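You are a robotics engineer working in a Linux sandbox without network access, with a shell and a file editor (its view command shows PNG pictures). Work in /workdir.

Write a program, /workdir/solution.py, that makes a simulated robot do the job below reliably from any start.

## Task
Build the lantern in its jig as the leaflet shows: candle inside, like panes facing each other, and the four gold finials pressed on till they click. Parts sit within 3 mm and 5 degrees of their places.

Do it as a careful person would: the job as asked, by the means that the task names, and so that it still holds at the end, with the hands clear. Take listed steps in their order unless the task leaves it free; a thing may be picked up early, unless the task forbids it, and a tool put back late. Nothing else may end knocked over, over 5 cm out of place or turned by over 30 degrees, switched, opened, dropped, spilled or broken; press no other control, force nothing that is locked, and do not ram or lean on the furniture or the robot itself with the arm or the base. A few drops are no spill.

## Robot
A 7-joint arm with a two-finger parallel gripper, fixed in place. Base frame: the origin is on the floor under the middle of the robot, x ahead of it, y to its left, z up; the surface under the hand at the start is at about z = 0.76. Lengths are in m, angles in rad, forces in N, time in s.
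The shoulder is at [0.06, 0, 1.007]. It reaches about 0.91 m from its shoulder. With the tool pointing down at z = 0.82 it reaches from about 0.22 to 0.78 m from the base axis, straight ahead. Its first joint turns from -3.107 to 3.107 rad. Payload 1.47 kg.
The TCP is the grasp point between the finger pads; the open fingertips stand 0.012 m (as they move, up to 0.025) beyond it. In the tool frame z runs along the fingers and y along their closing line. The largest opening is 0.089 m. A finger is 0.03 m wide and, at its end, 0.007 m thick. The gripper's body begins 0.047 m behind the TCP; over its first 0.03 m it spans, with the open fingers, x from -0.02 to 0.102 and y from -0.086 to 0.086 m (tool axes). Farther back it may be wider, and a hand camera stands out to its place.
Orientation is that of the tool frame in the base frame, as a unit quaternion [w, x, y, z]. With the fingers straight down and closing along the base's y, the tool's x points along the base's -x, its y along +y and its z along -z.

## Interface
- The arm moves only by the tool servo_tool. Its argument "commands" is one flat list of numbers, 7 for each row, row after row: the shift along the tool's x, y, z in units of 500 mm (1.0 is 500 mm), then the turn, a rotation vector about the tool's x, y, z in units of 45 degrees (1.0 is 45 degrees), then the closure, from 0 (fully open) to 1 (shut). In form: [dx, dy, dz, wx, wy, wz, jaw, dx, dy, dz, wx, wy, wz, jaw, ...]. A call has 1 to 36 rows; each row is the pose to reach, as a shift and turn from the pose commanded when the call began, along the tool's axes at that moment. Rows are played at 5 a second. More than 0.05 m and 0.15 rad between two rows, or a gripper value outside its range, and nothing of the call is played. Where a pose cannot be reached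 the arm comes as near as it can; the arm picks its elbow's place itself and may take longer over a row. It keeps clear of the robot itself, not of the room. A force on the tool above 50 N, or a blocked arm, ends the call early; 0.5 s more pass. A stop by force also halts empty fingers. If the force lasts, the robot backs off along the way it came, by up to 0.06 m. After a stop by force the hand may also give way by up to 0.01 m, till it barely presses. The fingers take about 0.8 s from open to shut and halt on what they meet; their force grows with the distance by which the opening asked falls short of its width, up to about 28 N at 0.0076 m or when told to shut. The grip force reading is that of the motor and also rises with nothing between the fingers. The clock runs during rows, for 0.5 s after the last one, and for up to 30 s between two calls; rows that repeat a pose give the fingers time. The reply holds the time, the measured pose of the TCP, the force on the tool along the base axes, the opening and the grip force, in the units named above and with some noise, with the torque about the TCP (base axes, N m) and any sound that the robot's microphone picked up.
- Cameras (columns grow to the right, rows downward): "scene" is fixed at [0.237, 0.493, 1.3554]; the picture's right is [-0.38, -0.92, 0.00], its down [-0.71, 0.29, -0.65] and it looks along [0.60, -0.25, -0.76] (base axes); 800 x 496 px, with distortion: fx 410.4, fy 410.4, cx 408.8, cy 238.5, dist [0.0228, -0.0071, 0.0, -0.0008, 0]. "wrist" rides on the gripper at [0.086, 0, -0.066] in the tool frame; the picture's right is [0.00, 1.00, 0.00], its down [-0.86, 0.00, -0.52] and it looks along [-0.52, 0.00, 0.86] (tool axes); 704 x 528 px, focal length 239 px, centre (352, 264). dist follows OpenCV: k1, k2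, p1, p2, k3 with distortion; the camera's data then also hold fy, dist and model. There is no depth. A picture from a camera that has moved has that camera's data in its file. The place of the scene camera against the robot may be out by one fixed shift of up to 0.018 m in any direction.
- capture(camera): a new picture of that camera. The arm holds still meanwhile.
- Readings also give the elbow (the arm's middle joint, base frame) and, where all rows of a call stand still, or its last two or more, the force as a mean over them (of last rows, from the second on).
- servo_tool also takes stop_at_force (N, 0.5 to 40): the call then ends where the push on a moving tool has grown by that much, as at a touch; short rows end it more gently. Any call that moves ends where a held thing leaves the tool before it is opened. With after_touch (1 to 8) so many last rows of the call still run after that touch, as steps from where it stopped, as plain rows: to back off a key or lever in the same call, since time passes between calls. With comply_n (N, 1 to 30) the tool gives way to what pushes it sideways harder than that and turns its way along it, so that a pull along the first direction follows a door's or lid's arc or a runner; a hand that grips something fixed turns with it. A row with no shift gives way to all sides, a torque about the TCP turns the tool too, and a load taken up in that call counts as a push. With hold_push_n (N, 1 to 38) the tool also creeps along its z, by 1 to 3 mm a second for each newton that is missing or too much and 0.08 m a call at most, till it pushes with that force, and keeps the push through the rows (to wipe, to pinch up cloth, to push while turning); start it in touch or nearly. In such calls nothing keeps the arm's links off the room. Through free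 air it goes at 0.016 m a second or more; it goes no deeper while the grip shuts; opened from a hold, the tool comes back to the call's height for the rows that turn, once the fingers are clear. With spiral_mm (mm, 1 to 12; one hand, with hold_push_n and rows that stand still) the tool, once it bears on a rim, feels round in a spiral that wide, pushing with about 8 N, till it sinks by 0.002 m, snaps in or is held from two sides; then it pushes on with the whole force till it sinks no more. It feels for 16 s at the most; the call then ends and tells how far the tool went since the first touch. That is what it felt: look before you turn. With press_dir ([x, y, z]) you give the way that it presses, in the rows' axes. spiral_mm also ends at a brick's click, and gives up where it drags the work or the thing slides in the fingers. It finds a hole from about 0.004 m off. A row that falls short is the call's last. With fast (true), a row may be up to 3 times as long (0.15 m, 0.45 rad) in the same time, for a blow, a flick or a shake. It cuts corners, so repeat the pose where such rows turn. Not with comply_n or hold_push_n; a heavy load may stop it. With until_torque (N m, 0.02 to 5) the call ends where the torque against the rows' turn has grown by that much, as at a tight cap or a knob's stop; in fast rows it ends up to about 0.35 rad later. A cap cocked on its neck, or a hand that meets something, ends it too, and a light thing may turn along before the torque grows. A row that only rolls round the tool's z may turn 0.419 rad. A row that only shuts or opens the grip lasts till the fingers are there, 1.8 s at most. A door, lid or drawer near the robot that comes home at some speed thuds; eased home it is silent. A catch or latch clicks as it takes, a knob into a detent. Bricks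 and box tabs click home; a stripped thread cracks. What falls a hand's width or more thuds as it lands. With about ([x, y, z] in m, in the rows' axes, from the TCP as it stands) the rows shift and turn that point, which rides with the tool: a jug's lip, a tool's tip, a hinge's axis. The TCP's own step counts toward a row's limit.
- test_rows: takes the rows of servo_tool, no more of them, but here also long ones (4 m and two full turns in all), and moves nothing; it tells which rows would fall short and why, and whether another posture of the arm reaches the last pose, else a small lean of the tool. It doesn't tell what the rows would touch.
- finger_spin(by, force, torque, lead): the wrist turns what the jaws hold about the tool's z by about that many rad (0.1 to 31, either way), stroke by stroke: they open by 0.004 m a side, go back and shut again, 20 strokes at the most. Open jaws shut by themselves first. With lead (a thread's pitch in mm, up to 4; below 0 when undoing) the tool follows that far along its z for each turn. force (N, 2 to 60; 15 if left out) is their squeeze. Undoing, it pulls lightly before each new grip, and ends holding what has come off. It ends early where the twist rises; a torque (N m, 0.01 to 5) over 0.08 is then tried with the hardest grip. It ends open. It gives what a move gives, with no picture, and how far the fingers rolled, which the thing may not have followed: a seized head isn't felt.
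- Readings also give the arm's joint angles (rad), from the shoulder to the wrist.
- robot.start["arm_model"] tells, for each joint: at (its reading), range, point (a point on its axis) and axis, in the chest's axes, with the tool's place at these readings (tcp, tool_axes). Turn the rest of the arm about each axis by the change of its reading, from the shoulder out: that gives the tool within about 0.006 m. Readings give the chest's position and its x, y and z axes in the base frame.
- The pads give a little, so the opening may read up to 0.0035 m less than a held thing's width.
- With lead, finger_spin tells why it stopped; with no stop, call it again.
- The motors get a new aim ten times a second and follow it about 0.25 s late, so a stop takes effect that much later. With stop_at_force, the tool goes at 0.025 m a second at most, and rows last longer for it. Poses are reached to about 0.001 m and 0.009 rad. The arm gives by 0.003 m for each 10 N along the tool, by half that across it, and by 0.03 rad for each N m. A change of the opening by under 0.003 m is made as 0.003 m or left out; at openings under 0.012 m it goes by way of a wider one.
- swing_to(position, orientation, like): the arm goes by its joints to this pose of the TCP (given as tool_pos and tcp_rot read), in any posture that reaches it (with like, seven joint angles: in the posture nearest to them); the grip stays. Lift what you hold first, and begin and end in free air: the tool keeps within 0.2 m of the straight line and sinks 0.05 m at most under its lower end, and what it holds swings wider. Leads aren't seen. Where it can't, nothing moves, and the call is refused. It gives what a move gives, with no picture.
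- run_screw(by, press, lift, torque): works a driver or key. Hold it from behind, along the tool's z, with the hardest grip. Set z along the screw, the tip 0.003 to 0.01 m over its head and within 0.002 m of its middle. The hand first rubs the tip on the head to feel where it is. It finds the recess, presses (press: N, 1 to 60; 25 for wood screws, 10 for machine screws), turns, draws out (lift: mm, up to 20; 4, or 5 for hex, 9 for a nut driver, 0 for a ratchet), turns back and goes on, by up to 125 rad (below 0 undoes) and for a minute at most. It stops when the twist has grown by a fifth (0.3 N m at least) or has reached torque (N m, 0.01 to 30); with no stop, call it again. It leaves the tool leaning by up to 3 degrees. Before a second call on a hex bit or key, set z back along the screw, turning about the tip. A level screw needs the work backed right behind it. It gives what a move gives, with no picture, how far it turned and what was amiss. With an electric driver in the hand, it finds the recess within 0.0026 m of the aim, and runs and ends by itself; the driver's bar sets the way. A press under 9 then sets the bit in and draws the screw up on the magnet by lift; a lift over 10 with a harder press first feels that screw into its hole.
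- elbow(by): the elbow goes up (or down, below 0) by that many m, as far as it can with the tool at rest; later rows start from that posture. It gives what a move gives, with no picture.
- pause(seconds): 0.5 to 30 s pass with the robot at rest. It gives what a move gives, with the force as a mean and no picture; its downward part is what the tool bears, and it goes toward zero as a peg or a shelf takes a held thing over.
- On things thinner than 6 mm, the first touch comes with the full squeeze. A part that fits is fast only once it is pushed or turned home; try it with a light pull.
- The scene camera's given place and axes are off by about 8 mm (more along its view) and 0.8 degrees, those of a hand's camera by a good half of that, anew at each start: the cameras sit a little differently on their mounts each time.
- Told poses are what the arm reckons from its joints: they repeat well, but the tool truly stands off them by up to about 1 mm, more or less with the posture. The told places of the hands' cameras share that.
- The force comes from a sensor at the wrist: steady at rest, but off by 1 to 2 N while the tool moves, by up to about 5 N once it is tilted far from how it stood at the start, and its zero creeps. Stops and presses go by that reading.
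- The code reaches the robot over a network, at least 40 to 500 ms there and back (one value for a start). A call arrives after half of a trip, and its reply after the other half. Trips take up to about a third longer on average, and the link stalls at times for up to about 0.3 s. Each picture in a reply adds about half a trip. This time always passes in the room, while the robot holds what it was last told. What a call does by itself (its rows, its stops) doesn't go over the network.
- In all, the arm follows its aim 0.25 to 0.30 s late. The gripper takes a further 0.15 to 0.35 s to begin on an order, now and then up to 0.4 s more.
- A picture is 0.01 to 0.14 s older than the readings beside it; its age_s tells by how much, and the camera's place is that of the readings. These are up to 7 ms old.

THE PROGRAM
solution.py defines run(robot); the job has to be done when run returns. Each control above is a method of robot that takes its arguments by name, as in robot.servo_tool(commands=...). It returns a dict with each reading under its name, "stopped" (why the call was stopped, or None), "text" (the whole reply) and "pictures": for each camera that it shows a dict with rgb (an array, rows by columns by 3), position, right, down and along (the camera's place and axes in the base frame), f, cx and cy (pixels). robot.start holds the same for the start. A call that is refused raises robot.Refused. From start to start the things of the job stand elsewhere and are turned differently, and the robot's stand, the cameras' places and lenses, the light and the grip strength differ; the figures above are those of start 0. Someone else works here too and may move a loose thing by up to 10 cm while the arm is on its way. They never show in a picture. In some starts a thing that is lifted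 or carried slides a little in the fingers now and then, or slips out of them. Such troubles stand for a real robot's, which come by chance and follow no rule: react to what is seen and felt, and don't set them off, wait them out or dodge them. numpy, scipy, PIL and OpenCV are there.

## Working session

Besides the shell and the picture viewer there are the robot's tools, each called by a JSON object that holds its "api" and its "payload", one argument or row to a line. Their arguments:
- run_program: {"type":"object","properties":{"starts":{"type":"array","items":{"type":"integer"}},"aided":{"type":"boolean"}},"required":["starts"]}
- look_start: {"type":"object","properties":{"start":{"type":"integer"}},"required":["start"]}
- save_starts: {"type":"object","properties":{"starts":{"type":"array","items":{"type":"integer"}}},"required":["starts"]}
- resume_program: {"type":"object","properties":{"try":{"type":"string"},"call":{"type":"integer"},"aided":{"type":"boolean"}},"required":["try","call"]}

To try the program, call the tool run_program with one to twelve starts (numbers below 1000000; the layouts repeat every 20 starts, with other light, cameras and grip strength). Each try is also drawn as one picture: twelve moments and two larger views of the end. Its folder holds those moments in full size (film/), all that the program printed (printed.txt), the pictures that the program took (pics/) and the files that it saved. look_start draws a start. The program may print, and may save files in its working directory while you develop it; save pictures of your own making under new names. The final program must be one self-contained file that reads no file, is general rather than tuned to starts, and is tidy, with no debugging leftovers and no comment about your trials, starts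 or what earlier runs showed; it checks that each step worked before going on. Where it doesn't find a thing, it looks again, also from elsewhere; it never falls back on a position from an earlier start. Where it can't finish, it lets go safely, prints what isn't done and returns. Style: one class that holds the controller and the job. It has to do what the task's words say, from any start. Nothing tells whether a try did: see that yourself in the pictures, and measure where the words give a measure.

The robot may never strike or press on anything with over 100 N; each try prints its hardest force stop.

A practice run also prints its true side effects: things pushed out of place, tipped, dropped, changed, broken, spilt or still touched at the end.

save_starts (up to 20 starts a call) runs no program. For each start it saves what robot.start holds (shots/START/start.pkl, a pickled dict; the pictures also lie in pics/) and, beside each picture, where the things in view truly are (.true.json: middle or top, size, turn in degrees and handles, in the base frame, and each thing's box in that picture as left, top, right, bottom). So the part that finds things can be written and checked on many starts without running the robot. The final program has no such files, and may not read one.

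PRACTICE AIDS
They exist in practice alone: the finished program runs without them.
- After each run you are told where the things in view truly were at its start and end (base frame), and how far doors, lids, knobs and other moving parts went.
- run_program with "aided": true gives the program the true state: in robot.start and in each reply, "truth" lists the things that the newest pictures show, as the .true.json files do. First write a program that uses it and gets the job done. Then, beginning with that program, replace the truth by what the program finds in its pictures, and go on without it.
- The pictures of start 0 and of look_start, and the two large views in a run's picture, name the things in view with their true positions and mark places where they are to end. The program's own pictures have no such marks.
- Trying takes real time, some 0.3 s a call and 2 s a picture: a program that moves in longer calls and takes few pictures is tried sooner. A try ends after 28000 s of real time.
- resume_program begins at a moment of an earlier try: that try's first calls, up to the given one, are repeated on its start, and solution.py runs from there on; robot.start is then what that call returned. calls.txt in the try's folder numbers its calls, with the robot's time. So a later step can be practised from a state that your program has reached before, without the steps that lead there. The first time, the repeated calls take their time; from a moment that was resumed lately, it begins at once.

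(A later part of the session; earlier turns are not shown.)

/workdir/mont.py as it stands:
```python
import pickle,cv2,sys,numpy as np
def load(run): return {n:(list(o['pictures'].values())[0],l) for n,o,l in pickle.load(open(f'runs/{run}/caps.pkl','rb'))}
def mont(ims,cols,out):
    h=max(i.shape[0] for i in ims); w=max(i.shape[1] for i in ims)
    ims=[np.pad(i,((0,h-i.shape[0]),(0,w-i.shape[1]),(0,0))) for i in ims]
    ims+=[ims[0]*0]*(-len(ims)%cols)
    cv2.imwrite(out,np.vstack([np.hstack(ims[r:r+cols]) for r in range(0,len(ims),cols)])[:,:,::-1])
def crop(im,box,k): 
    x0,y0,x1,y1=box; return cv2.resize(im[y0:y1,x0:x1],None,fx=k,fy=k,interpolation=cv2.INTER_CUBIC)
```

{"api": "run_program", "payload": {
  "starts": [1,2,3,10,11,17],
  "aided": true
}}

```text
start 1: the program ran to its end; ended at 475 s after 352 calls; force stops 0; side effects: none; picture: runs/008_start1/film.png
truly, at the start (base frame, m): battery candle middle [0.345, 0.295, 0.832], turned -90.0 degrees; grooved post middle [0.385, 0.485, 0.866], turned -90.0 degrees; grooved post middle [0.385, 0.415, 0.866], turned -90.0 degrees; grooved post middle [0.46, 0.485, 0.866], turned -90.0 degrees; grooved post middle [0.46, 0.415, 0.866], turned -90.0 degrees; pink lantern pane middle [0.5, -0.055, 0.848], turned -90.0 degrees; blue lantern pane middle [0.5, -0.175, 0.848], turned -90.0 degrees; blue lantern pane middle [0.44, -0.055, 0.848], turned -90.0 degrees; pink lantern pane middle [0.44, -0.175, 0.848], turned -90.0 degrees; lantern top frame middle [0.465, 0.295, 0.83], turned -90.0 degrees; gilt finial middle [0.37, -0.02, 0.818], turned -90.0 degrees; gilt finial middle [0.37, -0.082, 0.818], turned -90.0 degrees; gilt finial middle [0.37, -0.144, 0.818], turned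 -90.0 degrees; gilt finial middle [0.37, -0.206, 0.818], turned -90.0 degrees; drying box door middle [0.751, -0.126, 0.887], turned to 0.0 degrees (shut 0.0, open 110.0); lantern foot middle [0.42, 0.12, 0.811], turned -90.0 degrees
truly, at the end (base frame, m): grooved post middle [0.372, 0.072, 0.874], turned -90.0 degrees; grooved post middle [0.372, 0.168, 0.874], turned -90.0 degrees; grooved post middle [0.468, 0.072, 0.874], turned -90.0 degrees; grooved post middle [0.468, 0.168, 0.874], turned -90.0 degrees; pink lantern pane middle [0.469, 0.12, 0.87], turned -90.0 degrees; blue lantern pane middle [0.421, 0.072, 0.87], turned -180.0 degrees; blue lantern pane middle [0.421, 0.168, 0.87], turned 180.0 degrees; pink lantern pane middle [0.373, 0.12, 0.87], turned -90.0 degrees; lantern top frame middle [0.42, 0.12, 0.944], turned -90.0 degrees; gilt finial middle [0.468, 0.168, 0.941], turned -95.0 degrees; gilt finial middle [0.468, 0.072, 0.941], turned -90.0 degrees; gilt finial middle [0.372, 0.168, 0.941], turned -90.0 degrees; gilt finial middle [0.372, 0.072, 0.941], turned -91.0 degrees; lantern foot middle [0.42, 0.12, 0.811], turned -90.0 degrees; lantern work board middle [0.42, 0.12, 0.792], turned -90.0 degrees; sponge middle [0.7, 0.145, 0.776]
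truly, parts that move: drying box door turns from 0 (shut) to 110 (open) degrees: 0 at the start, 0 to 0 on the way, 0 at the end; drying box knob turns from -35 (shut) to 35 (open) degrees: -35 at the start, -35 to -35 on the way, -35 at the end
0.2   0.  -50. ] -90.0 0 0.0028 20.1
grip frame 315.5 [0.464, 0.2948, 0.8575] [0.18, -0.24, 0.55] [0.03, 0.01, -0.01] 0.014  []
   held frame_grip [ -1.   0. -28.] -90.0 0 0.014 22.8
   held frame_hover [ -1.   0. -27.] -90.0 0 0.014 23.4
frame down 328.2 [0.4199, 0.1205, 0.9714] [-0.2, 0.0, 0.8] [0.09, -0.03, 0.01] 0.014 stopped in row 28: the force o []
   held frame_in [  0.1   0.5 -27.4] -90.0 0 0.014 22.8
grip fin 344.1 [0.3694, -0.0199, 0.8381] [-0.11, -0.19, 0.1] [0.02, -0.01, 0.01] 0.018  []
   held fin0_grip [  0.   0. -19.] -90.0 0 0.018 23.3
   held fin0_hover [ -1.   0. -20.] -89.0 0 0.018 23.1
fin touch 355.8 [0.468, 0.1675, 0.9618] [0.1, 0.1, 0.8] [-0.01, 0.03, 0.0] 0.018 stopped in row 17: the force o []
   held fin0_touch [  0.   -0.5 -19.8] -90.0 0 0.018 22.9
!!! 367.1 snap None [0.47, 0.1679, 0.9752] 0.0 16.8
press 367.1 [0.47, 0.1679, 0.9752] [-1.2, -0.3, 18.8] [-0.02, 0.02, 0.0] 0.0  ['heard: snap']
grip fin 380.1 [0.369, -0.0816, 0.839] [0.03, 0.01, 0.27] [-0.02, 0.02, 0.0] 0.018  []
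   held fin1_grip [ -1.   0. -19.] -90.0 1 0.018 23.0
   held fin1_hover [  0.   0. -20.] -90.0 1 0.018 22.4
fin touch 390.9 [0.4685, 0.0724, 0.9625] [-0.1, 0.1, 1.1] [-0.02, 0.03, 0.0] 0.018 stopped in row 17: the force o []
   held fin1_touch [  0.5  -0.4 -20.5] -90.0 1 0.018 22.6
!!! 401.9 snap None [0.4706, 0.0726, 0.9752] 0.0 17.5
press 401.9 [0.4706, 0.0726, 0.9752] [-1.1, -0.1, 18.2] [-0.03, 0.05, 0.0] 0.0  ['heard: snap']
grip fin 413.1 [0.369, -0.1435, 0.8376] [0.26, 0.11, 0.28] [-0.07, -0.06, 0.0] 0.018  []
   held fin2_grip [ -1.   0. -19.] -90.0 2 0.018 23.0
   held fin2_hover [ -1.   1. -19.] -90.0 2 0.018 23.0
fin touch 424.8 [0.3725, 0.1685, 0.9608] [-0.2, 0.2, 0.9] [-0.04, 0.0, 0.0] 0.018 stopped in row 19: the force o []
   held fin2_touch [ -0.5  -0.5 -18.8] -90.0 1 0.018 23.1
!!! 436.0 snap None [0.375, 0.1699, 0.9754] 0.0 17.1
press 436.0 [0.375, 0.1699, 0.9754] [-1.8, -0.5, 21.4] [-0.08, 0.03, 0.0] 0.0  ['heard: snap']
grip fin 449.6 [0.3696, -0.2055, 0.8388] [-0.02, 0.03, 0.31] [0.0, -0.01, 0.01] 0.018  []
   held fin3_grip [  0.   0. -19.] -90.0 0 0.018 23.2
   held fin3_hover [  0.   0. -20.] -90.0 0 0.018 23.2
fin touch 460.7 [0.3726, 0.0725, 0.9622] [-0.6, 0.1, 1.2] [-0.04, -0.05, 0.0] 0.018 stopped in row 18: the force o []
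   held fin3_touch [ -0.6  -0.5 -20.2] -90.0 0 0.018 23.0
!!! 471.9 snap None [0.375, 0.0731, 0.9752] 0.0 17.2
press 471.9 [0.375, 0.0731, 0.9752] [-1.3, 0.0, 21.1] [-0.07, 0.03, 0.0] 0.0  ['heard: snap']
END

start 2: the program ran to its end; ended at 539 s after 352 calls; force stops 0; side effects: none; picture: runs/008_start2/film.png
truly, at the start (base frame, m): battery candle middle [0.395, 0.095, 0.832], turned -90.0 degrees; grooved post middle [0.435, 0.285, 0.866], turned -90.0 degrees; grooved post middle [0.435, 0.215, 0.866], turned -90.0 degrees; grooved post middle [0.51, 0.285, 0.866], turned -90.0 degrees; grooved post middle [0.51, 0.215, 0.866], turned -90.0 degrees; pink lantern pane middle [0.55, -0.255, 0.848], turned -90.0 degrees; blue lantern pane middle [0.55, -0.375, 0.848], turned -90.0 degrees; blue lantern pane middle [0.49, -0.255, 0.848], turned -90.0 degrees; pink lantern pane middle [0.49, -0.375, 0.848], turned -90.0 degrees; lantern top frame middle [0.515, 0.095, 0.83], turned -90.0 degrees; gilt finial middle [0.42, -0.22, 0.818], turned -90.0 degrees; gilt finial middle [0.42, -0.282, 0.818], turned -90.0 degrees; gilt finial middle [0.42, -0.344, 0.818], turned -90.0 degrees; gilt finial middle [0.42, -0.406, 0.818], turned -90.0 degrees; lantern foot middle [0.47, -0.08, 0.811], turned -90.0 degrees; lantern work board middle [0.47, -0.08, 0.792], turned -90.0 degrees
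truly, at the end (base frame, m): grooved post middle [0.422, -0.128, 0.874], turned -91.0 degrees; grooved post middle [0.423, -0.032, 0.874], turned -89.0 degrees; grooved post middle [0.518, -0.128, 0.874], turned -89.0 degrees; grooved post middle [0.519, -0.032, 0.874], turned -92.0 degrees; pink lantern pane middle [0.518, -0.08, 0.87], turned -90.0 degrees; blue lantern pane middle [0.471, -0.128, 0.87], turned 180.0 degrees; blue lantern pane middle [0.471, -0.032, 0.87], turned -180.0 degrees; pink lantern pane middle [0.422, -0.08, 0.87], turned -90.0 degrees; lantern top frame middle [0.47, -0.08, 0.944], turned -90.0 degrees; gilt finial middle [0.519, -0.032, 0.941], turned -90.0 degrees; gilt finial middle [0.518, -0.128, 0.941], turned -93.0 degrees; gilt finial middle [0.423, -0.032, 0.941], turned -92.0 degrees; gilt finial middle [0.422, -0.128, 0.941], turned -95.0 degrees; lantern foot middle [0.47, -0.08, 0.811], turned -90.0 degrees; lantern work board middle [0.47, -0.08, 0.792], turned -90.0 degrees; sponge middle [0.75, -0.055, 0.776]
truly, parts that move: drying box door turns from 0 (shut) to 110 (open) degrees: 0 at the start, 0 to 0 on the way, 0 at the end; drying box knob turns from -35 (shut) to 35 (open) degrees: -35 at the start, -35 to -35 on the way, -35 at the end
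.0027 23.2
grip frame 356.6 [0.5138, 0.0955, 0.8585] [0.93, -0.18, 0.43] [-0.03, 0.14, -0.01] 0.0139  []
   held frame_grip [ -1.   0. -28.] -90.0 0 0.0139 25.9
   held frame_hover [ -1.  -0. -29.] -90.0 0 0.0139 26.4
frame down 370.8 [0.4696, -0.0799, 0.9725] [1.0, 0.1, 0.7] [0.08, 0.13, -0.03] 0.0139 stopped in row 28: the force o []
   held frame_in [ -0.6  -0.1 -28.5] -90.0 0 0.0139 25.8
grip fin 388.8 [0.4195, -0.22, 0.8384] [0.63, -0.29, 0.62] [0.04, 0.13, -0.02] 0.018  []
   held fin0_grip [ -1.   0. -19.] -90.0 2 0.018 25.5
   held fin0_hover [ -1.  -0. -20.] -90.0 2 0.018 25.7
fin touch 401.3 [0.5176, -0.0319, 0.9617] [0.7, -0.1, 1.4] [0.0, 0.09, -0.01] 0.018 stopped in row 18: the force o []
   held fin0_touch [ -0.6  -0.1 -19.7] -90.0 1 0.018 25.8
!!! 414.1 snap None [0.5205, -0.0321, 0.9753] 0.0 20.5
press 414.1 [0.5205, -0.0321, 0.9753] [-0.5, 0.4, 16.7] [-0.02, 0.13, 0.0] 0.0  ['heard: snap']
grip fin 427.7 [0.4192, -0.2812, 0.839] [2.89, 0.08, 0.61] [0.0, 0.08, -0.01] 0.0184  []
   held fin1_grip [ -1.   0. -19.] -90.0 3 0.0184 26.3
   held fin1_hover [ -2.  -1. -20.] -90.0 3 0.0184 25.9
fin touch 440.2 [0.5179, -0.1276, 0.9622] [0.9, 0.0, 1.3] [-0.01, 0.13, 0.0] 0.018 stopped in row 18: the force o []
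   held fin1_touch [  0.1  -0.4 -20.2] -90.0 1 0.018 26.2
!!! 453.9 snap None [0.5195, -0.1279, 0.9755] 0.0 20.9
press 453.9 [0.5195, -0.1279, 0.9755] [-0.3, 0.2, 17.8] [0.04, 0.18, 0.0] 0.0  ['heard: snap']
grip fin 466.3 [0.4209, -0.3437, 0.8373] [1.34, -0.23, 0.7] [0.02, 0.2, -0.01] 0.018  []
   held fin2_grip [  1.   0. -19.] -90.0 0 0.018 25.5
   held fin2_hover [ -1.  -1. -19.] -90.0 0 0.018 26.2
fin touch 479.6 [0.4219, -0.0322, 0.9605] [1.1, 0.2, 1.5] [0.01, 0.16, -0.02] 0.018 stopped in row 19: the force o []
   held fin2_touch [  0.1  -0.8 -18.5] -90.0 0 0.018 25.5
!!! 492.8 snap None [0.4238, -0.032, 0.9754] 0.0 19.7
press 492.8 [0.4238, -0.032, 0.9754] [-0.1, -0.1, 18.2] [0.05, 0.19, -0.01] 0.0  ['heard: snap']
grip fin 508.3 [0.4201, -0.4054, 0.8383] [0.84, -0.19, 0.95] [0.04, 0.1, 0.0] 0.018  []
   held fin3_grip [  0.   0. -19.] -90.0 0 0.018 25.9
   held fin3_hover [ -1.   0. -20.] -90.0 0 0.018 25.7
fin touch 521.3 [0.4225, -0.1277, 0.9618] [1.0, -0.3, 1.6] [0.07, 0.17, -0.01] 0.018 stopped in row 18: the force o []
   held fin3_touch [ -0.5  -1.3 -19.8] -90.0 0 0.018 26.3
!!! 534.8 snap None [0.4251, -0.1289, 0.9756] 0.0 19.6
press 534.8 [0.4251, -0.1289, 0.9756] [-0.1, 0.0, 19.9] [0.07, 0.21, -0.01] 0.0  ['heard: snap']
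END

start 3: the program ran to its end; ended at 599 s after 356 calls; force stops 0; side effects: none; picture: runs/008_start3/film.png
truly, at the start (base frame, m): battery candle middle [0.345, 0.195, 0.832], turned -90.0 degrees; grooved post middle [0.385, 0.385, 0.866], turned -90.0 degrees; grooved post middle [0.385, 0.315, 0.866], turned -90.0 degrees; grooved post middle [0.46, 0.385, 0.866], turned -90.0 degrees; grooved post middle [0.46, 0.315, 0.866], turned -90.0 degrees; pink lantern pane middle [0.5, -0.155, 0.848], turned -90.0 degrees; blue lantern pane middle [0.5, -0.275, 0.848], turned -90.0 degrees; blue lantern pane middle [0.44, -0.155, 0.848], turned -90.0 degrees; pink lantern pane middle [0.44, -0.275, 0.848], turned -90.0 degrees; lantern top frame middle [0.465, 0.195, 0.83], turned -90.0 degrees; gilt finial middle [0.37, -0.12, 0.818], turned -90.0 degrees; gilt finial middle [0.37, -0.182, 0.818], turned -90.0 degrees; gilt finial middle [0.37, -0.244, 0.818], turned -90.0 degrees; gilt finial middle [0.37, -0.306, 0.818], turned -90.0 degrees; lantern foot middle [0.42, 0.02, 0.811], turned -90.0 degrees; lantern work board middle [0.42, 0.02, 0.792], turned -90.0 degrees
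truly, at the end (base frame, m): battery candle middle [0.42, 0.021, 0.848], turned -90.0 degrees; grooved post middle [0.244, -0.026, 0.786], turned -177.0 degrees; grooved post middle [0.274, 0.066, 0.796], turned -91.0 degrees; grooved post middle [0.612, -0.029, 0.768], turned -89.0 degrees; grooved post middle [0.467, 0.068, 0.875], turned -91.0 degrees; pink lantern pane middle [0.542, 0.004, 0.802], turned -93.0 degrees; blue lantern pane middle [0.412, -0.028, 0.87], turned -180.0 degrees; blue lantern pane middle [0.418, 0.069, 0.87], turned 180.0 degrees; pink lantern pane middle [0.371, 0.02, 0.87], turned -90.0 degrees; lantern top frame middle [0.415, 0.02, 0.942], turned -91.0 degrees; gilt finial middle [0.464, 0.068, 0.941], turned -90.0 degrees; gilt finial middle [0.464, -0.029, 0.94], turned -91.0 degrees; gilt finial middle [0.37, 0.068, 0.937], turned -90.0 degrees; gilt finial middle [0.371, -0.028, 0.936], turned -90.0 degrees; lantern foot middle [0.421, 0.02, 0.811], turned -90.0 degrees; lantern work board middle [0.42, 0.02, 0.792], turned -90.0 degrees
truly, parts that move: drying box door turns from 0 (shut) to 110 (open) degrees: 0 at the start, 0 to 0 on the way, 0 at the end; drying box knob turns from -35 (shut) to 35 (open) degrees: -35 at the start, -35 to -35 on the way, -35 at the end
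0.4, 0.5, -0.4] [-0.08, -0.06, 0.0] 0.0029  []
pane mid 393.8 [0.3711, 0.02, 0.9243] [-0.5, 0.5, -0.6] [-0.07, -0.08, -0.01] 0.0029  []
pane down 396.7 [0.3717, 0.0203, 0.9178] [-0.5, 0.7, 0.4] [-0.1, -0.03, 0.0] 0.0029 stopped in row 11: the force o []
   held pane3_in [  0.3  -0.3 -47.8] -90.0 0 0.0029 23.8
grip frame 412.3 [0.4645, 0.1951, 0.858] [-0.41, 0.53, -0.17] [-0.12, -0.01, 0.0] 0.0141  []
   held frame_grip [  0.   0. -28.] -90.0 0 0.0141 26.8
   held frame_hover [ -1.   0. -27.] -90.0 0 0.0141 26.9
frame down 426.5 [0.4199, 0.0203, 0.9706] [-1.0, 0.1, 4.6] [0.09, -0.29, 0.02] 0.0141  []
   held frame_in [  1.   0. -24.] -90.0 1 0.0141 26.6
grip fin 444.8 [0.3692, -0.1197, 0.8387] [-0.54, 0.58, -0.36] [-0.07, -0.07, 0.0] 0.0179  []
   held fin0_grip [  0.   0. -19.] -90.0 0 0.0179 26.8
   held fin0_hover [ -1.  -0. -20.] -90.0 0 0.0179 26.8
fin touch 457.1 [0.4679, 0.068, 0.9621] [-0.4, 0.8, 0.3] [-0.1, -0.09, -0.01] 0.0179 stopped in row 18: the force o []
   held fin0_touch [  0.1   0.  -20.1] -90.0 0 0.0179 26.5
!!! 469.8 snap None [0.4714, 0.0684, 0.9753] 0.0 20.8
press 469.8 [0.4714, 0.0684, 0.9753] [-1.7, 0.6, 17.3] [-0.09, -0.03, -0.01] 0.0  ['heard: snap']
grip fin 482.7 [0.3693, -0.181, 0.8372] [-0.41, 0.77, -0.31] [-0.09, -0.08, 0.0] 0.0179  []
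   held fin1_grip [  0.   0. -19.] -90.0 0 0.0179 27.1
   held fin1_hover [ -1.  -0. -19.] -90.0 0 0.0179 26.9
fin touch 495.4 [0.4686, -0.0277, 0.9579] [-0.6, 0.6, 4.5] [-0.06, -0.1, 0.0] 0.0179  []
   held fin1_touch [  1.  -0. -16.] -90.0 0 0.0179 27.0
press 509.6 [0.4716, -0.0283, 0.9728] [1.1, -0.1, 17.8] [-0.09, -0.05, -0.08] 0.0  []
grip fin 524.2 [0.3695, -0.244, 0.8372] [-0.57, 0.55, -0.39] [-0.05, -0.1, 0.0] 0.0179  []
   held fin2_grip [  0.   0. -19.] -90.0 0 0.0179 27.1
   held fin2_hover [ -1.   0. -19.] -90.0 0 0.0179 26.9
fin touch 537.5 [0.3709, 0.0685, 0.9554] [-0.7, 0.4, 1.9] [-0.03, -0.12, 0.01] 0.0179  []
   held fin2_touch [ -1.   1. -18.] -90.0 0 0.0179 26.9
press 551.5 [0.3735, 0.0692, 0.9705] [-3.4, 0.7, 20.5] [-0.12, -0.08, 0.02] 0.0  []
grip fin 567.1 [0.3689, -0.3063, 0.8377] [-0.56, 0.55, -0.52] [-0.08, -0.09, 0.0] 0.0179  []
   held fin3_grip [ -1.   0. -19.] -90.0 1 0.0179 27.0
   held fin3_hover [ -1.   0. -19.] -90.0 1 0.0179 27.0
fin touch 580.2 [0.3718, -0.0289, 0.9554] [-0.7, 0.2, 1.1] [-0.05, -0.1, 0.0] 0.0179  []
   held fin3_touch [  0.   0. -18.] -90.0 1 0.0179 27.3
press 594.4 [0.3742, -0.0288, 0.9703] [-5.2, 0.2, 22.7] [-0.05, -0.03, -0.01] 0.0  []
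END

start 10: the program ran to its end; ended at 484 s after 352 calls; force stops 1, the hardest at 58 N; side effects: none; picture: runs/008_start10/film.png
truly, at the start (base frame, m): battery candle middle [0.495, 0.295, 0.832], turned -90.0 degrees; grooved post middle [0.535, 0.485, 0.866], turned -90.0 degrees; grooved post middle [0.535, 0.415, 0.866], turned -90.0 degrees; grooved post middle [0.61, 0.485, 0.866], turned -90.0 degrees; grooved post middle [0.61, 0.415, 0.866], turned -90.0 degrees; pink lantern pane middle [0.65, -0.055, 0.848], turned -90.0 degrees; blue lantern pane middle [0.65, -0.175, 0.848], turned -90.0 degrees; blue lantern pane middle [0.59, -0.055, 0.848], turned -90.0 degrees; pink lantern pane middle [0.59, -0.175, 0.848], turned -90.0 degrees; lantern top frame middle [0.615, 0.295, 0.83], turned -90.0 degrees; gilt finial middle [0.52, -0.02, 0.818], turned -90.0 degrees; gilt finial middle [0.52, -0.082, 0.818], turned -90.0 degrees; gilt finial middle [0.52, -0.144, 0.818], turned -90.0 degrees; gilt finial middle [0.52, -0.206, 0.818], turned -90.0 degrees
truly, at the end (base frame, m): battery candle middle [0.571, 0.121, 0.848], turned -101.0 degrees; grooved post middle [0.535, 0.485, 0.866], turned -88.0 degrees; grooved post middle [0.533, 0.394, 0.822], turned 91.0 degrees; grooved post middle [0.61, 0.485, 0.866], turned -90.0 degrees; grooved post middle [0.742, 0.158, 0.802], turned -90.0 degrees; pink lantern pane middle [0.669, 0.117, 0.82], turned -97.0 degrees; blue lantern pane middle [0.57, 0.02, 0.825], turned -179.0 degrees; blue lantern pane middle [0.56, 0.208, 0.819], turned -180.0 degrees; pink lantern pane middle [0.398, 0.114, 0.761], turned -91.0 degrees; lantern top frame middle [0.58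, 0.128, 0.855], turned -86.0 degrees; gilt finial middle [0.471, -0.025, 0.809], turned -90.0 degrees; gilt finial middle [0.667, 0.041, 0.809], turned 76.0 degrees; gilt finial middle [0.519, 0.168, 0.86], turned -90.0 degrees; gilt finial middle [0.529, 0.073, 0.858], turned -85.0 degrees; lantern foot middle [0.57, 0.12, 0.811], turned -90.0 degrees; lantern work board middle [0.57, 0.12, 0.792], turned -90.0 degrees
truly, parts that move: drying box door turns from 0 (shut) to 110 (open) degrees: 0 at the start, 0 to 0 on the way, 0 at the end; drying box knob turns from -35 (shut) to 35 (open) degrees: -35 at the start, -35 to -35 on the way, -35 at the end
 0. -27.] -90.0 0 0.014 25.5
MOVED {'name': 'gilt finial', 'centre': [0.471, -0.026, 0.809], 'size': [0.018, 0.018, 0.021], 'yaw': -75.0, 'tilt': 90, 'foot_top_z': [0.799, 0.82]} [ 0.52 -0.02]
grip fin 344.7 [0.4729, -0.0267, 0.8468] [-3.93, -0.07, 12.2] [0.06, 0.05, 0.0] 0.0  ['stops so far: 1, the hardest at 58 N']
   held fin0_grip [  6.   1. -28.] -90.0 122 0.0 20.1
!!! 346.0 None stopped in row 3: the held thing left the tool; the commanded pose is now the measured one [0.4711, -0.0262, 0.8556] 0.0 20.8
   held fin0_hover [-147. -193. -176.] -90.0 90 0.0 21.2
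fin touch 356.5 [0.6178, 0.1679, 0.9546] [-0.7, 0.0, 0.2] [-0.01, -0.11, -0.01] 0.0  ['stops so far: 1, the hardest at 58 N']
   held fin0_touch [-147. -193. -146.] -90.0 90 0.0 21.0
press 369.4 [0.6182, 0.1682, 0.9572] [0.1, -0.5, -0.1] [0.06, 0.0, 0.0] 0.0  ['stops so far: 1, the hardest at 58 N']
grip fin 381.2 [0.5195, -0.0818, 0.8378] [0.1, -0.67, 0.32] [0.1, -0.06, 0.0] 0.0178  ['stops so far: 1, the hardest at 58 N']
   held fin1_grip [ -1.   0. -19.] -90.0 0 0.0178 25.5
   held fin1_hover [ -1.   0. -20.] -90.0 0 0.0178 25.9
fin touch 392.9 [0.618, 0.0724, 0.9543] [0.3, -0.3, 0.0] [0.04, 0.04, 0.0] 0.0178  ['stops so far: 1, the hardest at 58 N']
   held fin1_touch [  0.   0. -20.] -90.0 0 0.0178 25.6
press 405.7 [0.6178, 0.0725, 0.9568] [-0.1, -0.3, 0.1] [0.05, -0.01, -0.01] 0.0  ['stops so far: 1, the hardest at 58 N']
grip fin 417.5 [0.5197, -0.1441, 0.8378] [-0.2, -0.49, -0.09] [0.06, -0.04, 0.0] 0.0178  ['stops so far: 1, the hardest at 58 N']
   held fin2_grip [ -1.   0. -19.] -90.0 2 0.0178 26.1
   held fin2_hover [ -1.  -1. -20.] -90.0 2 0.0178 25.9
fin touch 431.1 [0.5218, 0.1682, 0.955] [-0.2, -0.8, -0.2] [0.12, -0.05, 0.0] 0.0178  ['stops so far: 1, the hardest at 58 N']
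   held fin2_touch [ -1.   0. -19.] -90.0 2 0.0178 25.6
press 443.8 [0.5219, 0.168, 0.9565] [-0.1, -0.8, 0.0] [0.11, -0.03, 0.0] 0.0  ['stops so far: 1, the hardest at 58 N']
grip fin 455.6 [0.5198, -0.2062, 0.8379] [-0.33, -0.53, 0.0] [0.08, -0.04, 0.0] 0.0178  ['stops so far: 1, the hardest at 58 N']
   held fin3_grip [  0.   0. -19.] -90.0 0 0.0178 25.6
   held fin3_hover [ -1.   0. -20.] -90.0 0 0.0178 26.0
fin touch 467.4 [0.5219, 0.072, 0.9548] [-0.1, -0.7, 0.1] [0.09, -0.03, -0.01] 0.0178  ['stops so far: 1, the hardest at 58 N']
   held fin3_touch [ -1.   0. -20.] -90.0 0 0.0178 26.0
press 479.9 [0.522, 0.0717, 0.957] [0.0, -0.4, 0.0] [0.05, -0.01, 0.0] 0.0  ['stops so far: 1, the hardest at 58 N']
END

start 11: the program ran to its end; ended at 582 s after 352 calls; force stops 0; side effects: none; picture: runs/008_start11/film.png
truly, at the start (base frame, m): battery candle middle [0.395, 0.145, 0.832], turned -90.0 degrees; grooved post middle [0.435, 0.335, 0.866], turned -90.0 degrees; grooved post middle [0.435, 0.265, 0.866], turned -90.0 degrees; grooved post middle [0.51, 0.335, 0.866], turned -90.0 degrees; grooved post middle [0.51, 0.265, 0.866], turned -90.0 degrees; pink lantern pane middle [0.55, -0.205, 0.848], turned -90.0 degrees; blue lantern pane middle [0.55, -0.325, 0.848], turned -90.0 degrees; blue lantern pane middle [0.49, -0.205, 0.848], turned -90.0 degrees; pink lantern pane middle [0.49, -0.325, 0.848], turned -90.0 degrees; lantern top frame middle [0.515, 0.145, 0.83], turned -90.0 degrees; gilt finial middle [0.42, -0.17, 0.818], turned -90.0 degrees; gilt finial middle [0.42, -0.232, 0.818], turned -90.0 degrees; gilt finial middle [0.42, -0.294, 0.818], turned -90.0 degrees; gilt finial middle [0.42, -0.356, 0.818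], turned -90.0 degrees; lantern foot middle [0.47, -0.03, 0.811], turned -90.0 degrees; lantern work board middle [0.47, -0.03, 0.792], turned -90.0 degrees
truly, at the end (base frame, m): grooved post middle [0.422, -0.078, 0.874], turned -89.0 degrees; grooved post middle [0.423, 0.018, 0.874], turned -91.0 degrees; grooved post middle [0.519, -0.078, 0.874], turned -90.0 degrees; grooved post middle [0.519, 0.018, 0.874], turned -90.0 degrees; pink lantern pane middle [0.518, -0.03, 0.87], turned -90.0 degrees; blue lantern pane middle [0.471, -0.078, 0.87], turned -180.0 degrees; blue lantern pane middle [0.471, 0.017, 0.87], turned -180.0 degrees; lantern top frame middle [0.471, -0.03, 0.944], turned -90.0 degrees; gilt finial middle [0.519, 0.018, 0.941], turned -90.0 degrees; gilt finial middle [0.519, -0.078, 0.941], turned -91.0 degrees; gilt finial middle [0.423, 0.018, 0.941], turned -90.0 degrees; gilt finial middle [0.422, -0.078, 0.941], turned -90.0 degrees; lantern foot middle [0.47, -0.03, 0.811], turned -90.0 degrees; lantern work board middle [0.47, -0.03, 0.792], turned -90.0 degrees; sponge middle [0.75, -0.005, 0.776]; felt block middle [0.725, 0.105, 0.774], turned -55.0 degrees
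truly, parts that move: drying box door turns from 0 (shut) to 110 (open) degrees: 0 at the start, 0 to 0 on the way, 0 at the end; drying box knob turns from -35 (shut) to 35 (open) degrees: -35 at the start, -35 to -35 on the way, -35 at the end
8 24.9
grip frame 385.9 [0.5139, 0.1446, 0.858] [0.67, 0.55, 0.53] [-0.02, 0.04, 0.0] 0.014  []
   held frame_grip [ -1.   0. -28.] -90.0 0 0.014 27.9
   held frame_hover [ -1.   0. -28.] -90.0 0 0.014 28.3
frame down 400.9 [0.4694, -0.0304, 0.972] [0.4, 1.0, 0.7] [-0.06, 0.06, 0.01] 0.014 stopped in row 28: the force o []
   held frame_in [  0.6   0.4 -28. ] -90.0 0 0.014 27.5
grip fin 420.6 [0.4194, -0.1701, 0.8383] [0.88, 0.64, 0.58] [-0.06, 0.03, 0.01] 0.0181  []
   held fin0_grip [ -1.   0. -19.] -90.0 0 0.0181 28.0
   held fin0_hover [ -1.  -0. -20.] -90.0 0 0.0181 28.7
fin touch 434.0 [0.5183, 0.0183, 0.9614] [0.0, 0.6, 1.2] [-0.09, 0.02, 0.01] 0.0181 stopped in row 18: the force o []
   held fin0_touch [ -0.3  -0.3 -19.4] -90.0 0 0.0181 27.4
!!! 447.7 snap None [0.5207, 0.0183, 0.9753] 0.0 21.7
press 447.7 [0.5207, 0.0183, 0.9753] [-0.3, 0.7, 18.3] [-0.1, 0.15, 0.01] 0.0  ['heard: snap']
grip fin 461.8 [0.4191, -0.232, 0.8384] [0.88, 0.61, 0.78] [-0.08, 0.06, 0.02] 0.0181  []
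   held fin1_grip [ -1.   0. -19.] -90.0 2 0.0181 28.2
   held fin1_hover [ -1.  -1. -19.] -90.0 2 0.0181 27.9
fin touch 475.6 [0.5176, -0.0788, 0.9617] [0.6, 0.5, 1.8] [-0.05, 0.1, 0.02] 0.0181 stopped in row 17: the force o []
   held fin1_touch [ -0.6  -0.2 -19.7] -90.0 1 0.0181 27.8
!!! 490.6 snap None [0.5206, -0.0788, 0.9753] 0.0 22.0
press 490.6 [0.5206, -0.0788, 0.9753] [-1.1, 0.8, 16.6] [-0.04, 0.05, 0.02] 0.0  ['heard: snap']
grip fin 505.8 [0.4194, -0.2941, 0.839] [0.59, 0.5, 0.56] [-0.11, -0.04, 0.02] 0.0181  []
   held fin2_grip [ -1.   0. -19.] -90.0 0 0.0181 28.0
   held fin2_hover [ -1.  -0. -20.] -90.0 0 0.0181 27.4
fin touch 519.6 [0.4223, 0.018, 0.9625] [0.1, 0.4, 1.2] [-0.07, 0.01, 0.02] 0.0181 stopped in row 17: the force o []
   held fin2_touch [ -0.3   0.  -20.5] -90.0 0 0.0181 27.7
!!! 533.8 snap None [0.4249, 0.0186, 0.9754] 0.0 22.4
press 533.8 [0.4249, 0.0186, 0.9754] [-1.2, 0.5, 19.3] [-0.06, 0.06, 0.03] 0.0  ['heard: snap']
grip fin 548.1 [0.4191, -0.3558, 0.8369] [0.88, 0.64, 0.35] [-0.05, -0.05, 0.02] 0.0181  []
   held fin3_grip [ -1.   0. -19.] -90.0 2 0.0181 27.8
   held fin3_hover [ -1.   0. -18.] -90.0 2 0.0181 27.8
fin touch 563.5 [0.4216, -0.0784, 0.9605] [0.0, 0.9, 1.1] [-0.1, 0.0, 0.02] 0.0181 stopped in row 19: the force o []
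   held fin3_touch [  0.4  -0.6 -18.5] -90.0 1 0.0181 27.8
!!! 577.7 snap None [0.4242, -0.0793, 0.9754] 0.0 21.9
press 577.7 [0.4242, -0.0793, 0.9754] [-1.3, 0.8, 17.8] [-0.05, 0.0, 0.02] 0.0  ['heard: snap']
END

start 17: the program ran to its end; ended at 492 s after 352 calls; force stops 0; side effects: none; picture: runs/008_start17/film.png
truly, at the start (base frame, m): battery candle middle [0.345, 0.095, 0.832], turned -90.0 degrees; grooved post middle [0.385, 0.285, 0.866], turned -90.0 degrees; grooved post middle [0.385, 0.215, 0.866], turned -90.0 degrees; grooved post middle [0.46, 0.285, 0.866], turned -90.0 degrees; grooved post middle [0.46, 0.215, 0.866], turned -90.0 degrees; pink lantern pane middle [0.5, -0.255, 0.848], turned -90.0 degrees; blue lantern pane middle [0.5, -0.375, 0.848], turned -90.0 degrees; blue lantern pane middle [0.44, -0.255, 0.848], turned -90.0 degrees; pink lantern pane middle [0.44, -0.375, 0.848], turned -90.0 degrees; lantern top frame middle [0.465, 0.095, 0.83], turned -90.0 degrees; gilt finial middle [0.37, -0.22, 0.818], turned -90.0 degrees; gilt finial middle [0.37, -0.282, 0.818], turned -90.0 degrees; gilt finial middle [0.37, -0.344, 0.818], turned -90.0 degrees; gilt finial middle [0.37, -0.406, 0.818], turned -90.0 degrees; lantern foot middle [0.42, -0.08, 0.811], turned -90.0 degrees; lantern work board middle [0.42, -0.08, 0.792], turned -90.0 degrees
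truly, at the end (base frame, m): grooved post middle [0.373, -0.128, 0.875], turned -89.0 degrees; grooved post middle [0.373, -0.032, 0.874], turned -91.0 degrees; grooved post middle [0.469, -0.128, 0.874], turned -90.0 degrees; grooved post middle [0.469, -0.032, 0.874], turned -90.0 degrees; pink lantern pane middle [0.469, -0.081, 0.87], turned -90.0 degrees; blue lantern pane middle [0.422, -0.128, 0.87], turned -180.0 degrees; blue lantern pane middle [0.421, -0.033, 0.87], turned 180.0 degrees; pink lantern pane middle [0.372, -0.081, 0.87], turned -90.0 degrees; lantern top frame middle [0.421, -0.08, 0.944], turned -90.0 degrees; gilt finial middle [0.469, -0.033, 0.941], turned -89.0 degrees; gilt finial middle [0.469, -0.128, 0.941], turned -89.0 degrees; gilt finial middle [0.373, -0.032, 0.941], turned -90.0 degrees; gilt finial middle [0.373, -0.128, 0.941], turned -90.0 degrees; lantern foot middle [0.42, -0.08, 0.811], turned -90.0 degrees; lantern work board middle [0.42, -0.08, 0.792], turned -90.0 degrees; sponge middle [0.7, -0.055, 0.776]
truly, parts that move: drying box door turns from 0 (shut) to 110 (open) degrees: 0 at the start, 0 to 0 on the way, 0 at the end; drying box knob turns from -35 (shut) to 35 (open) degrees: -35 at the start, -35 to -35 on the way, -35 at the end
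0029 22.1
grip frame 324.2 [0.4641, 0.0953, 0.8579] [-0.25, 0.01, 0.27] [0.01, -0.04, 0.02] 0.014  []
   held frame_grip [ -1.   0. -28.] -90.0 0 0.014 24.9
   held frame_hover [ -1.  -0. -29.] -90.0 0 0.014 25.3
frame down 337.3 [0.4197, -0.0795, 0.972] [-0.6, -0.3, 0.0] [0.05, -0.1, 0.0] 0.014 stopped in row 28: the force o []
   held frame_in [  0.3  -0.5 -28. ] -90.0 0 0.014 25.1
grip fin 353.6 [0.3697, -0.2204, 0.8381] [-0.26, -0.15, 0.0] [0.02, -0.06, 0.0] 0.018  []
   held fin0_grip [ -1.   0. -19.] -90.0 0 0.018 24.7
   held fin0_hover [ -1.  -0. -19.] -90.0 0 0.018 24.7
fin touch 366.8 [0.4682, -0.0323, 0.9613] [-0.6, -0.4, 0.9] [0.04, -0.08, 0.0] 0.018 stopped in row 19: the force o []
   held fin0_touch [ -0.2   0.3 -19.3] -90.0 0 0.018 24.7
!!! 378.8 snap None [0.4707, -0.033, 0.9755] 0.0 19.2
press 378.8 [0.4707, -0.033, 0.9755] [-2.0, 0.4, 18.3] [0.02, -0.07, 0.0] 0.0  ['heard: snap']
grip fin 390.6 [0.3706, -0.2824, 0.8372] [-0.65, -0.02, -0.14] [0.01, -0.09, 0.0] 0.018  []
   held fin1_grip [  0.   0. -19.] -90.0 1 0.018 25.1
   held fin1_hover [  0.   0. -19.] -89.0 1 0.018 24.6
fin touch 402.1 [0.4689, -0.1283, 0.9603] [-0.8, 0.1, 1.0] [0.0, -0.12, 0.01] 0.018 stopped in row 19: the force o []
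   held fin1_touch [  0.1   0.3 -18.3] -89.0 1 0.018 25.6
!!! 413.9 snap None [0.4714, -0.1291, 0.9754] 0.0 19.5
press 413.9 [0.4714, -0.1291, 0.9754] [-1.9, 0.1, 17.7] [0.07, -0.08, 0.01] 0.0  ['heard: snap']
grip fin 426.4 [0.3696, -0.3425, 0.8376] [-0.58, -0.32, 0.08] [0.05, -0.09, 0.0] 0.018  []
   held fin2_grip [ -1.   0. -19.] -90.0 0 0.018 24.9
   held fin2_hover [  0.  -2. -19.] -90.0 0 0.018 25.0
fin touch 440.9 [0.3722, -0.0312, 0.9605] [-0.8, 0.3, 0.5] [-0.02, -0.13, 0.0] 0.018 stopped in row 18: the force o []
   held fin2_touch [ -0.2  -1.8 -18.5] -90.0 0 0.018 24.9
!!! 452.9 snap None [0.3758, -0.0314, 0.9756] 0.0 19.2
press 452.9 [0.3758, -0.0314, 0.9756] [-2.3, 0.1, 19.8] [0.06, -0.06, 0.0] 0.0  ['heard: snap']
grip fin 465.3 [0.3711, -0.4068, 0.8385] [-1.23, -0.18, 0.12] [0.01, -0.12, 0.0] 0.018  []
   held fin3_grip [  1.   0. -19.] -90.0 3 0.018 24.9
   held fin3_hover [  0.   1. -19.] -90.0 2 0.018 25.4
fin touch 476.9 [0.3724, -0.1283, 0.9617] [-0.7, -0.1, 0.8] [0.0, -0.12, 0.0] 0.018 stopped in row 18: the force o []
   held fin3_touch [ -0.4   0.3 -19.7] -90.0 1 0.018 24.8
!!! 488.6 snap None [0.3756, -0.1292, 0.9754] 0.0 19.3
press 488.6 [0.3756, -0.1292, 0.9754] [-2.3, 0.4, 19.4] [0.05, -0.07, 0.0] 0.0  ['heard: snap']
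END
```

```bash
cd /workdir; for s in 3 10; do echo == $s; grep -E "post|spiral|!!!|MOVED" runs/008_start$s/printed.txt | head -24 | cut -c1-170; done; for s in 1 2 11 17; do echo == $s; grep -E "MOVED|spiral|!!!.*(None|thud) [sN]" runs/008_start$s/printed.txt | cut -c1-150; grep -E "_grip|_hover" runs/008_start$s/printed.txt | grep -v fin| awk '{printf "%s ", $0; if (NR%2==0) print ""}' | sed 's/  */ /g; s/held//g' | cut -c1-110 | awk '{print}' > /tmp/h$s.txt; done; cat /tmp/h1.txt
```

```text
== 3
grip post 93.8 [0.458, 0.3151, 0.9006] [-0.13, 0.02, -0.18] [-0.02, -0.02, 0.0] 0.016  []
   held post0_grip [  0.   0. -33.] -90.0 0 0.016 27.3
   held post0_hover [  1.   0. -34.] -90.0 0 0.016 26.1
post down 104.6 [0.4679, 0.068, 0.9192] [-0.3, -0.1, 0.1] [-0.04, -0.03, 0.0] 0.016 stopped in row 9: the force on []
spiral 122.6 [0.4707, 0.0686, 0.9067] [-0.79, -0.61, 7.32] [-0.11, -0.01, -0.07] 0.016  ['the tool went since the first touch: [0.0023, 0.0004, -0.0019]']
   held post0_in [  1.3   0.4 -31.7] -89.0 3 0.016 27.0
grip post 136.1 [0.4638, 0.3851, 0.8964] [-0.03, -0.09, -0.2] [-0.05, -0.02, 0.01] 0.016  []
   held post1_grip [  0.   1. -33.] -92.0 0 0.016 27.3
   held post1_hover [ -6.   1. -34.] -92.0 0 0.016 27.1
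post down 147.6 [0.4657, -0.0274, 0.9173] [-0.2, 0.2, 0.5] [-0.02, -0.02, 0.0] 0.016 stopped in row 7: the force on []
spiral 165.0 [0.4635, -0.0283, 0.9151] [-0.07, -0.13, 7.55] [-0.23, -0.09, 0.01] 0.016  ['the tool went since the first touch: [-0.0031, -0.0006, -0.0021]']
   held post1_in [ -3.5   0.3 -28.1] -92.0 1 0.016 26.9
grip post 180.6 [0.3765, 0.3146, 0.8977] [-0.19, 0.02, 0.06] [-0.08, -0.04, -0.01] 0.016  []
   held post2_grip [  0.   0. -33.] -90.0 0 0.016 26.5
   held post2_hover [  5.   0. -35.] -90.0 0 0.016 27.2
post down 190.7 [0.3685, 0.0673, 0.9187] [-0.3, 0.1, 0.2] [-0.04, -0.01, 0.0] 0.016 stopped in row 5: the force on []
spiral 208.1 [0.3685, 0.0698, 0.9176] [-0.49, -0.67, 7.6] [-0.29, 0.1, -0.02] 0.016  ['the tool went since the first touch: [-0.001, 0.0026, -0.0012]']
   held post2_in [  8.5   0.2 -30.6] -90.0 1 0.016 26.8
grip post 224.0 [0.3799, 0.3855, 0.896] [-0.13, -1.57, -0.04] [-0.23, -0.06, -0.02] 0.016  []
   held post3_grip [  0.   1. -33.] -90.0 0 0.016 26.4
   held post3_hover [  6.   2. -36.] -89.0 0 0.016 27.2
post down 235.2 [0.3724, -0.0264, 0.9168] [-0.4, 0.5, 0.2] [-0.06, -0.02, 0.0] 0.016 stopped in row 6: the force on []
spiral 252.6 [0.3707, -0.027, 0.9145] [-0.39, -0.15, 7.55] [-0.25, -0.11, -0.02] 0.016  ['the tool went since the first touch: [-0.0028, -0.0002, -0.0024]']
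   held post3_in [  6.3   0.  -27.5] -91.0 1 0.016 26.9
== 10
grip post 84.1 [0.6046, 0.4106, 0.9013] [0.31, 5.32, 0.22] [0.71, -0.04, 0.03] 0.0164  []
   held post0_grip [ -1.  -3. -33.] -90.0 3 0.0164 25.6
   held post0_hover [  6. -13. -48.] -90.0 4 0.0164 25.9
post down 93.2 [0.6233, 0.1564, 0.9053] [-2.1, -0.7, 4.2] [-0.09, 0.09, 0.0] 0.0164 stopped in row 6: the force on []
   held post0_in [  3.7  -0.4 -18.3] -90.0 5 0.0164 26.2
grip post 106.9 [0.6132, 0.3988, 0.8994] [-0.25, 0.02, 0.38] [0.0, -0.05, 0.01] 0.0  []
   held post1_grip [  0.   0. -34.] -90.0 0 0.0 18.2
   held post1_hover [ 106.   85. -142.] -91.0 119 0.0 18.3
post down 120.1 [0.6209, -0.0141, 0.8551] [-0.3, 0.1, 0.4] [-0.02, -0.05, 0.0] 0.0  []
   held post1_in [ 106.   85. -112.] -91.0 119 0.0 18.6
grip post 131.9 [0.5381, 0.3286, 0.8501] [-0.47, 0.1, 0.28] [-0.01, -0.08, 0.0] 0.0  []
   held post2_grip [  0.   0. -34.] -90.0 0 0.0 21.2
   held post2_hover [ 202.  -11. -142.] -91.0 119 0.0 21.0
post down 143.8 [0.5256, 0.0819, 0.8549] [-0.2, 0.2, 0.1] [-0.03, -0.04, 0.0] 0.0  []
   held post2_in [ 202.  -11. -112.] -91.0 119 0.0 21.0
!!! 153.4 None stopped in row 2: the force on the tool passed its limit at 58 N (the readings are from after the stop); the commanded pose is now the measured one [0.5491
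grip post 160.1 [0.5499, 0.4107, 0.9083] [-0.55, -1.34, 5.64] [-0.14, 0.0, 0.01] 0.0367  ['stops so far: 1, the hardest at 58 N']
   held post3_grip [-10.1  -0.1 -38.5] -90.0 6 0.0367 12.6
!!! 162.9 None stopped in row 3: the held thing left the tool; the commanded pose is now the measured one [0.5482, 0.4116, 1.0101] 0.0304 10.5
   held post3_hover [ 202.   85. -142.] -91.0 119 0.0304 10.3
post down 172.1 [0.5214, 0.0718, 0.9039] [-0.3, 0.0, 0.6] [-0.02, -0.06, -0.01] 0.0304  ['stops so far: 1, the hardest at 58 N']
   held post3_in [ 202.   85. -112.] -91.0 119 0.0304 10.2
MOVED {'name': 'gilt finial', 'centre': [0.471, -0.026, 0.809], 'size': [0.018, 0.018, 0.021], 'yaw': -75.0, 'tilt': 90, 'foot_top_z': [0.799, 0.82]} [ 0.52 -0.02]
!!! 346.0 None stopped in row 3: the held thing left the tool; the commanded pose is now the measured one [0.4711, -0.0262, 0.8556] 0.0 20.8
== 1
== 2
== 11
== 17
  candle_grip [ 0. 0. -10.] -90.0 0 0.038 22.3  candle_hover [ 1. 0. -10.] -90.0 0 0.038 22.9 
  post0_grip [ 0. 0. -33.] -90.0 0 0.016 22.8  post0_hover [ -1. 0. -33.] -90.0 0 0.016 22.7 
  post1_grip [ 0. 0. -33.] -90.0 0 0.016 23.2  post1_hover [ -1. 1. -33.] -90.0 0 0.016 23.5 
  post2_grip [ 0. 1. -33.] -90.0 0 0.016 23.2  post2_hover [ -1. 1. -33.] -90.0 0 0.016 23.1 
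  post3_grip [ 0. 0. -33.] -90.0 0 0.016 22.8  post3_hover [ 2. 0. -34.] -90.0 0 0.016 23.1 
  pane0_grip [ 0. 0. -47.] -90.0 0 0.0028 20.5  pane0_hover [ 0. 0. -48.] -90.0 0 0.0028 20.2 
  pane1_grip [ -1. 0. -47.] -90.0 0 0.0028 20.2  pane1_hover [ -1. 0. -48.] -180.0 0 0.0028 19.7 
  pane2_grip [ -1. 0. -47.] -90.0 0 0.0028 19.6  pane2_hover [ -1. -1. -46.] -180.0 0 0.0028 20.1 
  pane3_grip [ -1. 0. -47.] -90.0 1 0.0028 20.1  pane3_hover [ 0. 0. -47.] -90.0 0 0.0028 19.9 
  frame_grip [ -1. 0. -28.] -90.0 0 0.014 22.8  frame_hover [ -1. 0. -27.] -90.0 0 0.014 23.4 
```

```bash
cd /workdir; cat >> mont.py <<'E'
def loadt(run): return {n:(list(o['pictures'].values())[0],l,o.get('truth')) for n,o,l in pickle.load(open(f'runs/{run}/caps.pkl','rb'))}
E
python3 -c "
from mont import *
ims=[]
for s in (1,2,3,10,11,17):
    D=load(f'008_start{s}')
    out=[]
    for n in D:
        if n.endswith('_grip'):
            a=D[n][0]['rgb'].astype(float); b=D[n.replace('_grip','_hover')][0]['rgb'].astype(float)
    ims+= [D['survey'][0]['rgb'][40:330]]
    print(s,D['survey'][0]['rgb'].reshape(-1,3).mean(0).round(), [D[k][0]['rgb'][:300].reshape(-1,3).mean().round() for k in ('cal0','post0_look','fin0_pre','frame_grip')])
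mont(ims,2,'v/m.png')
"; for s in 2 11 17; do cut -c1-200 /tmp/h$s.txt | tr -d '[]' | awk '{if (($2-$10)^2+($3-$11)^2+($4-$12)^2>6 || $14>1) print}'; done
```

```text
1 [124. 128. 116.] [np.float64(137.0), np.float64(166.0), np.float64(89.0), np.float64(134.0)]
2 [118. 119. 103.] [np.float64(142.0), np.float64(176.0), np.float64(96.0), np.float64(116.0)]
3 [112. 112. 101.] [np.float64(120.0), np.float64(141.0), np.float64(89.0), np.float64(117.0)]
10 [123. 115.  99.] [np.float64(128.0), np.float64(173.0), np.float64(96.0), np.float64(139.0)]
11 [129. 131. 119.] [np.float64(149.0), np.float64(179.0), np.float64(94.0), np.float64(141.0)]
17 [104. 108.  96.] [np.float64(114.0), np.float64(144.0), np.float64(87.0), np.float64(117.0)]
  post1_grip  0. 0. -33. -90.0 0 0.016 26.2  post1_hover  2. 0. -35. -90.0 0 0.016 26.2 
  post1_grip  0. 0. -33. -90.0 0 0.016 24.6  post1_hover  0. -1. -36. -90.0 0 0.016 25.4 
```

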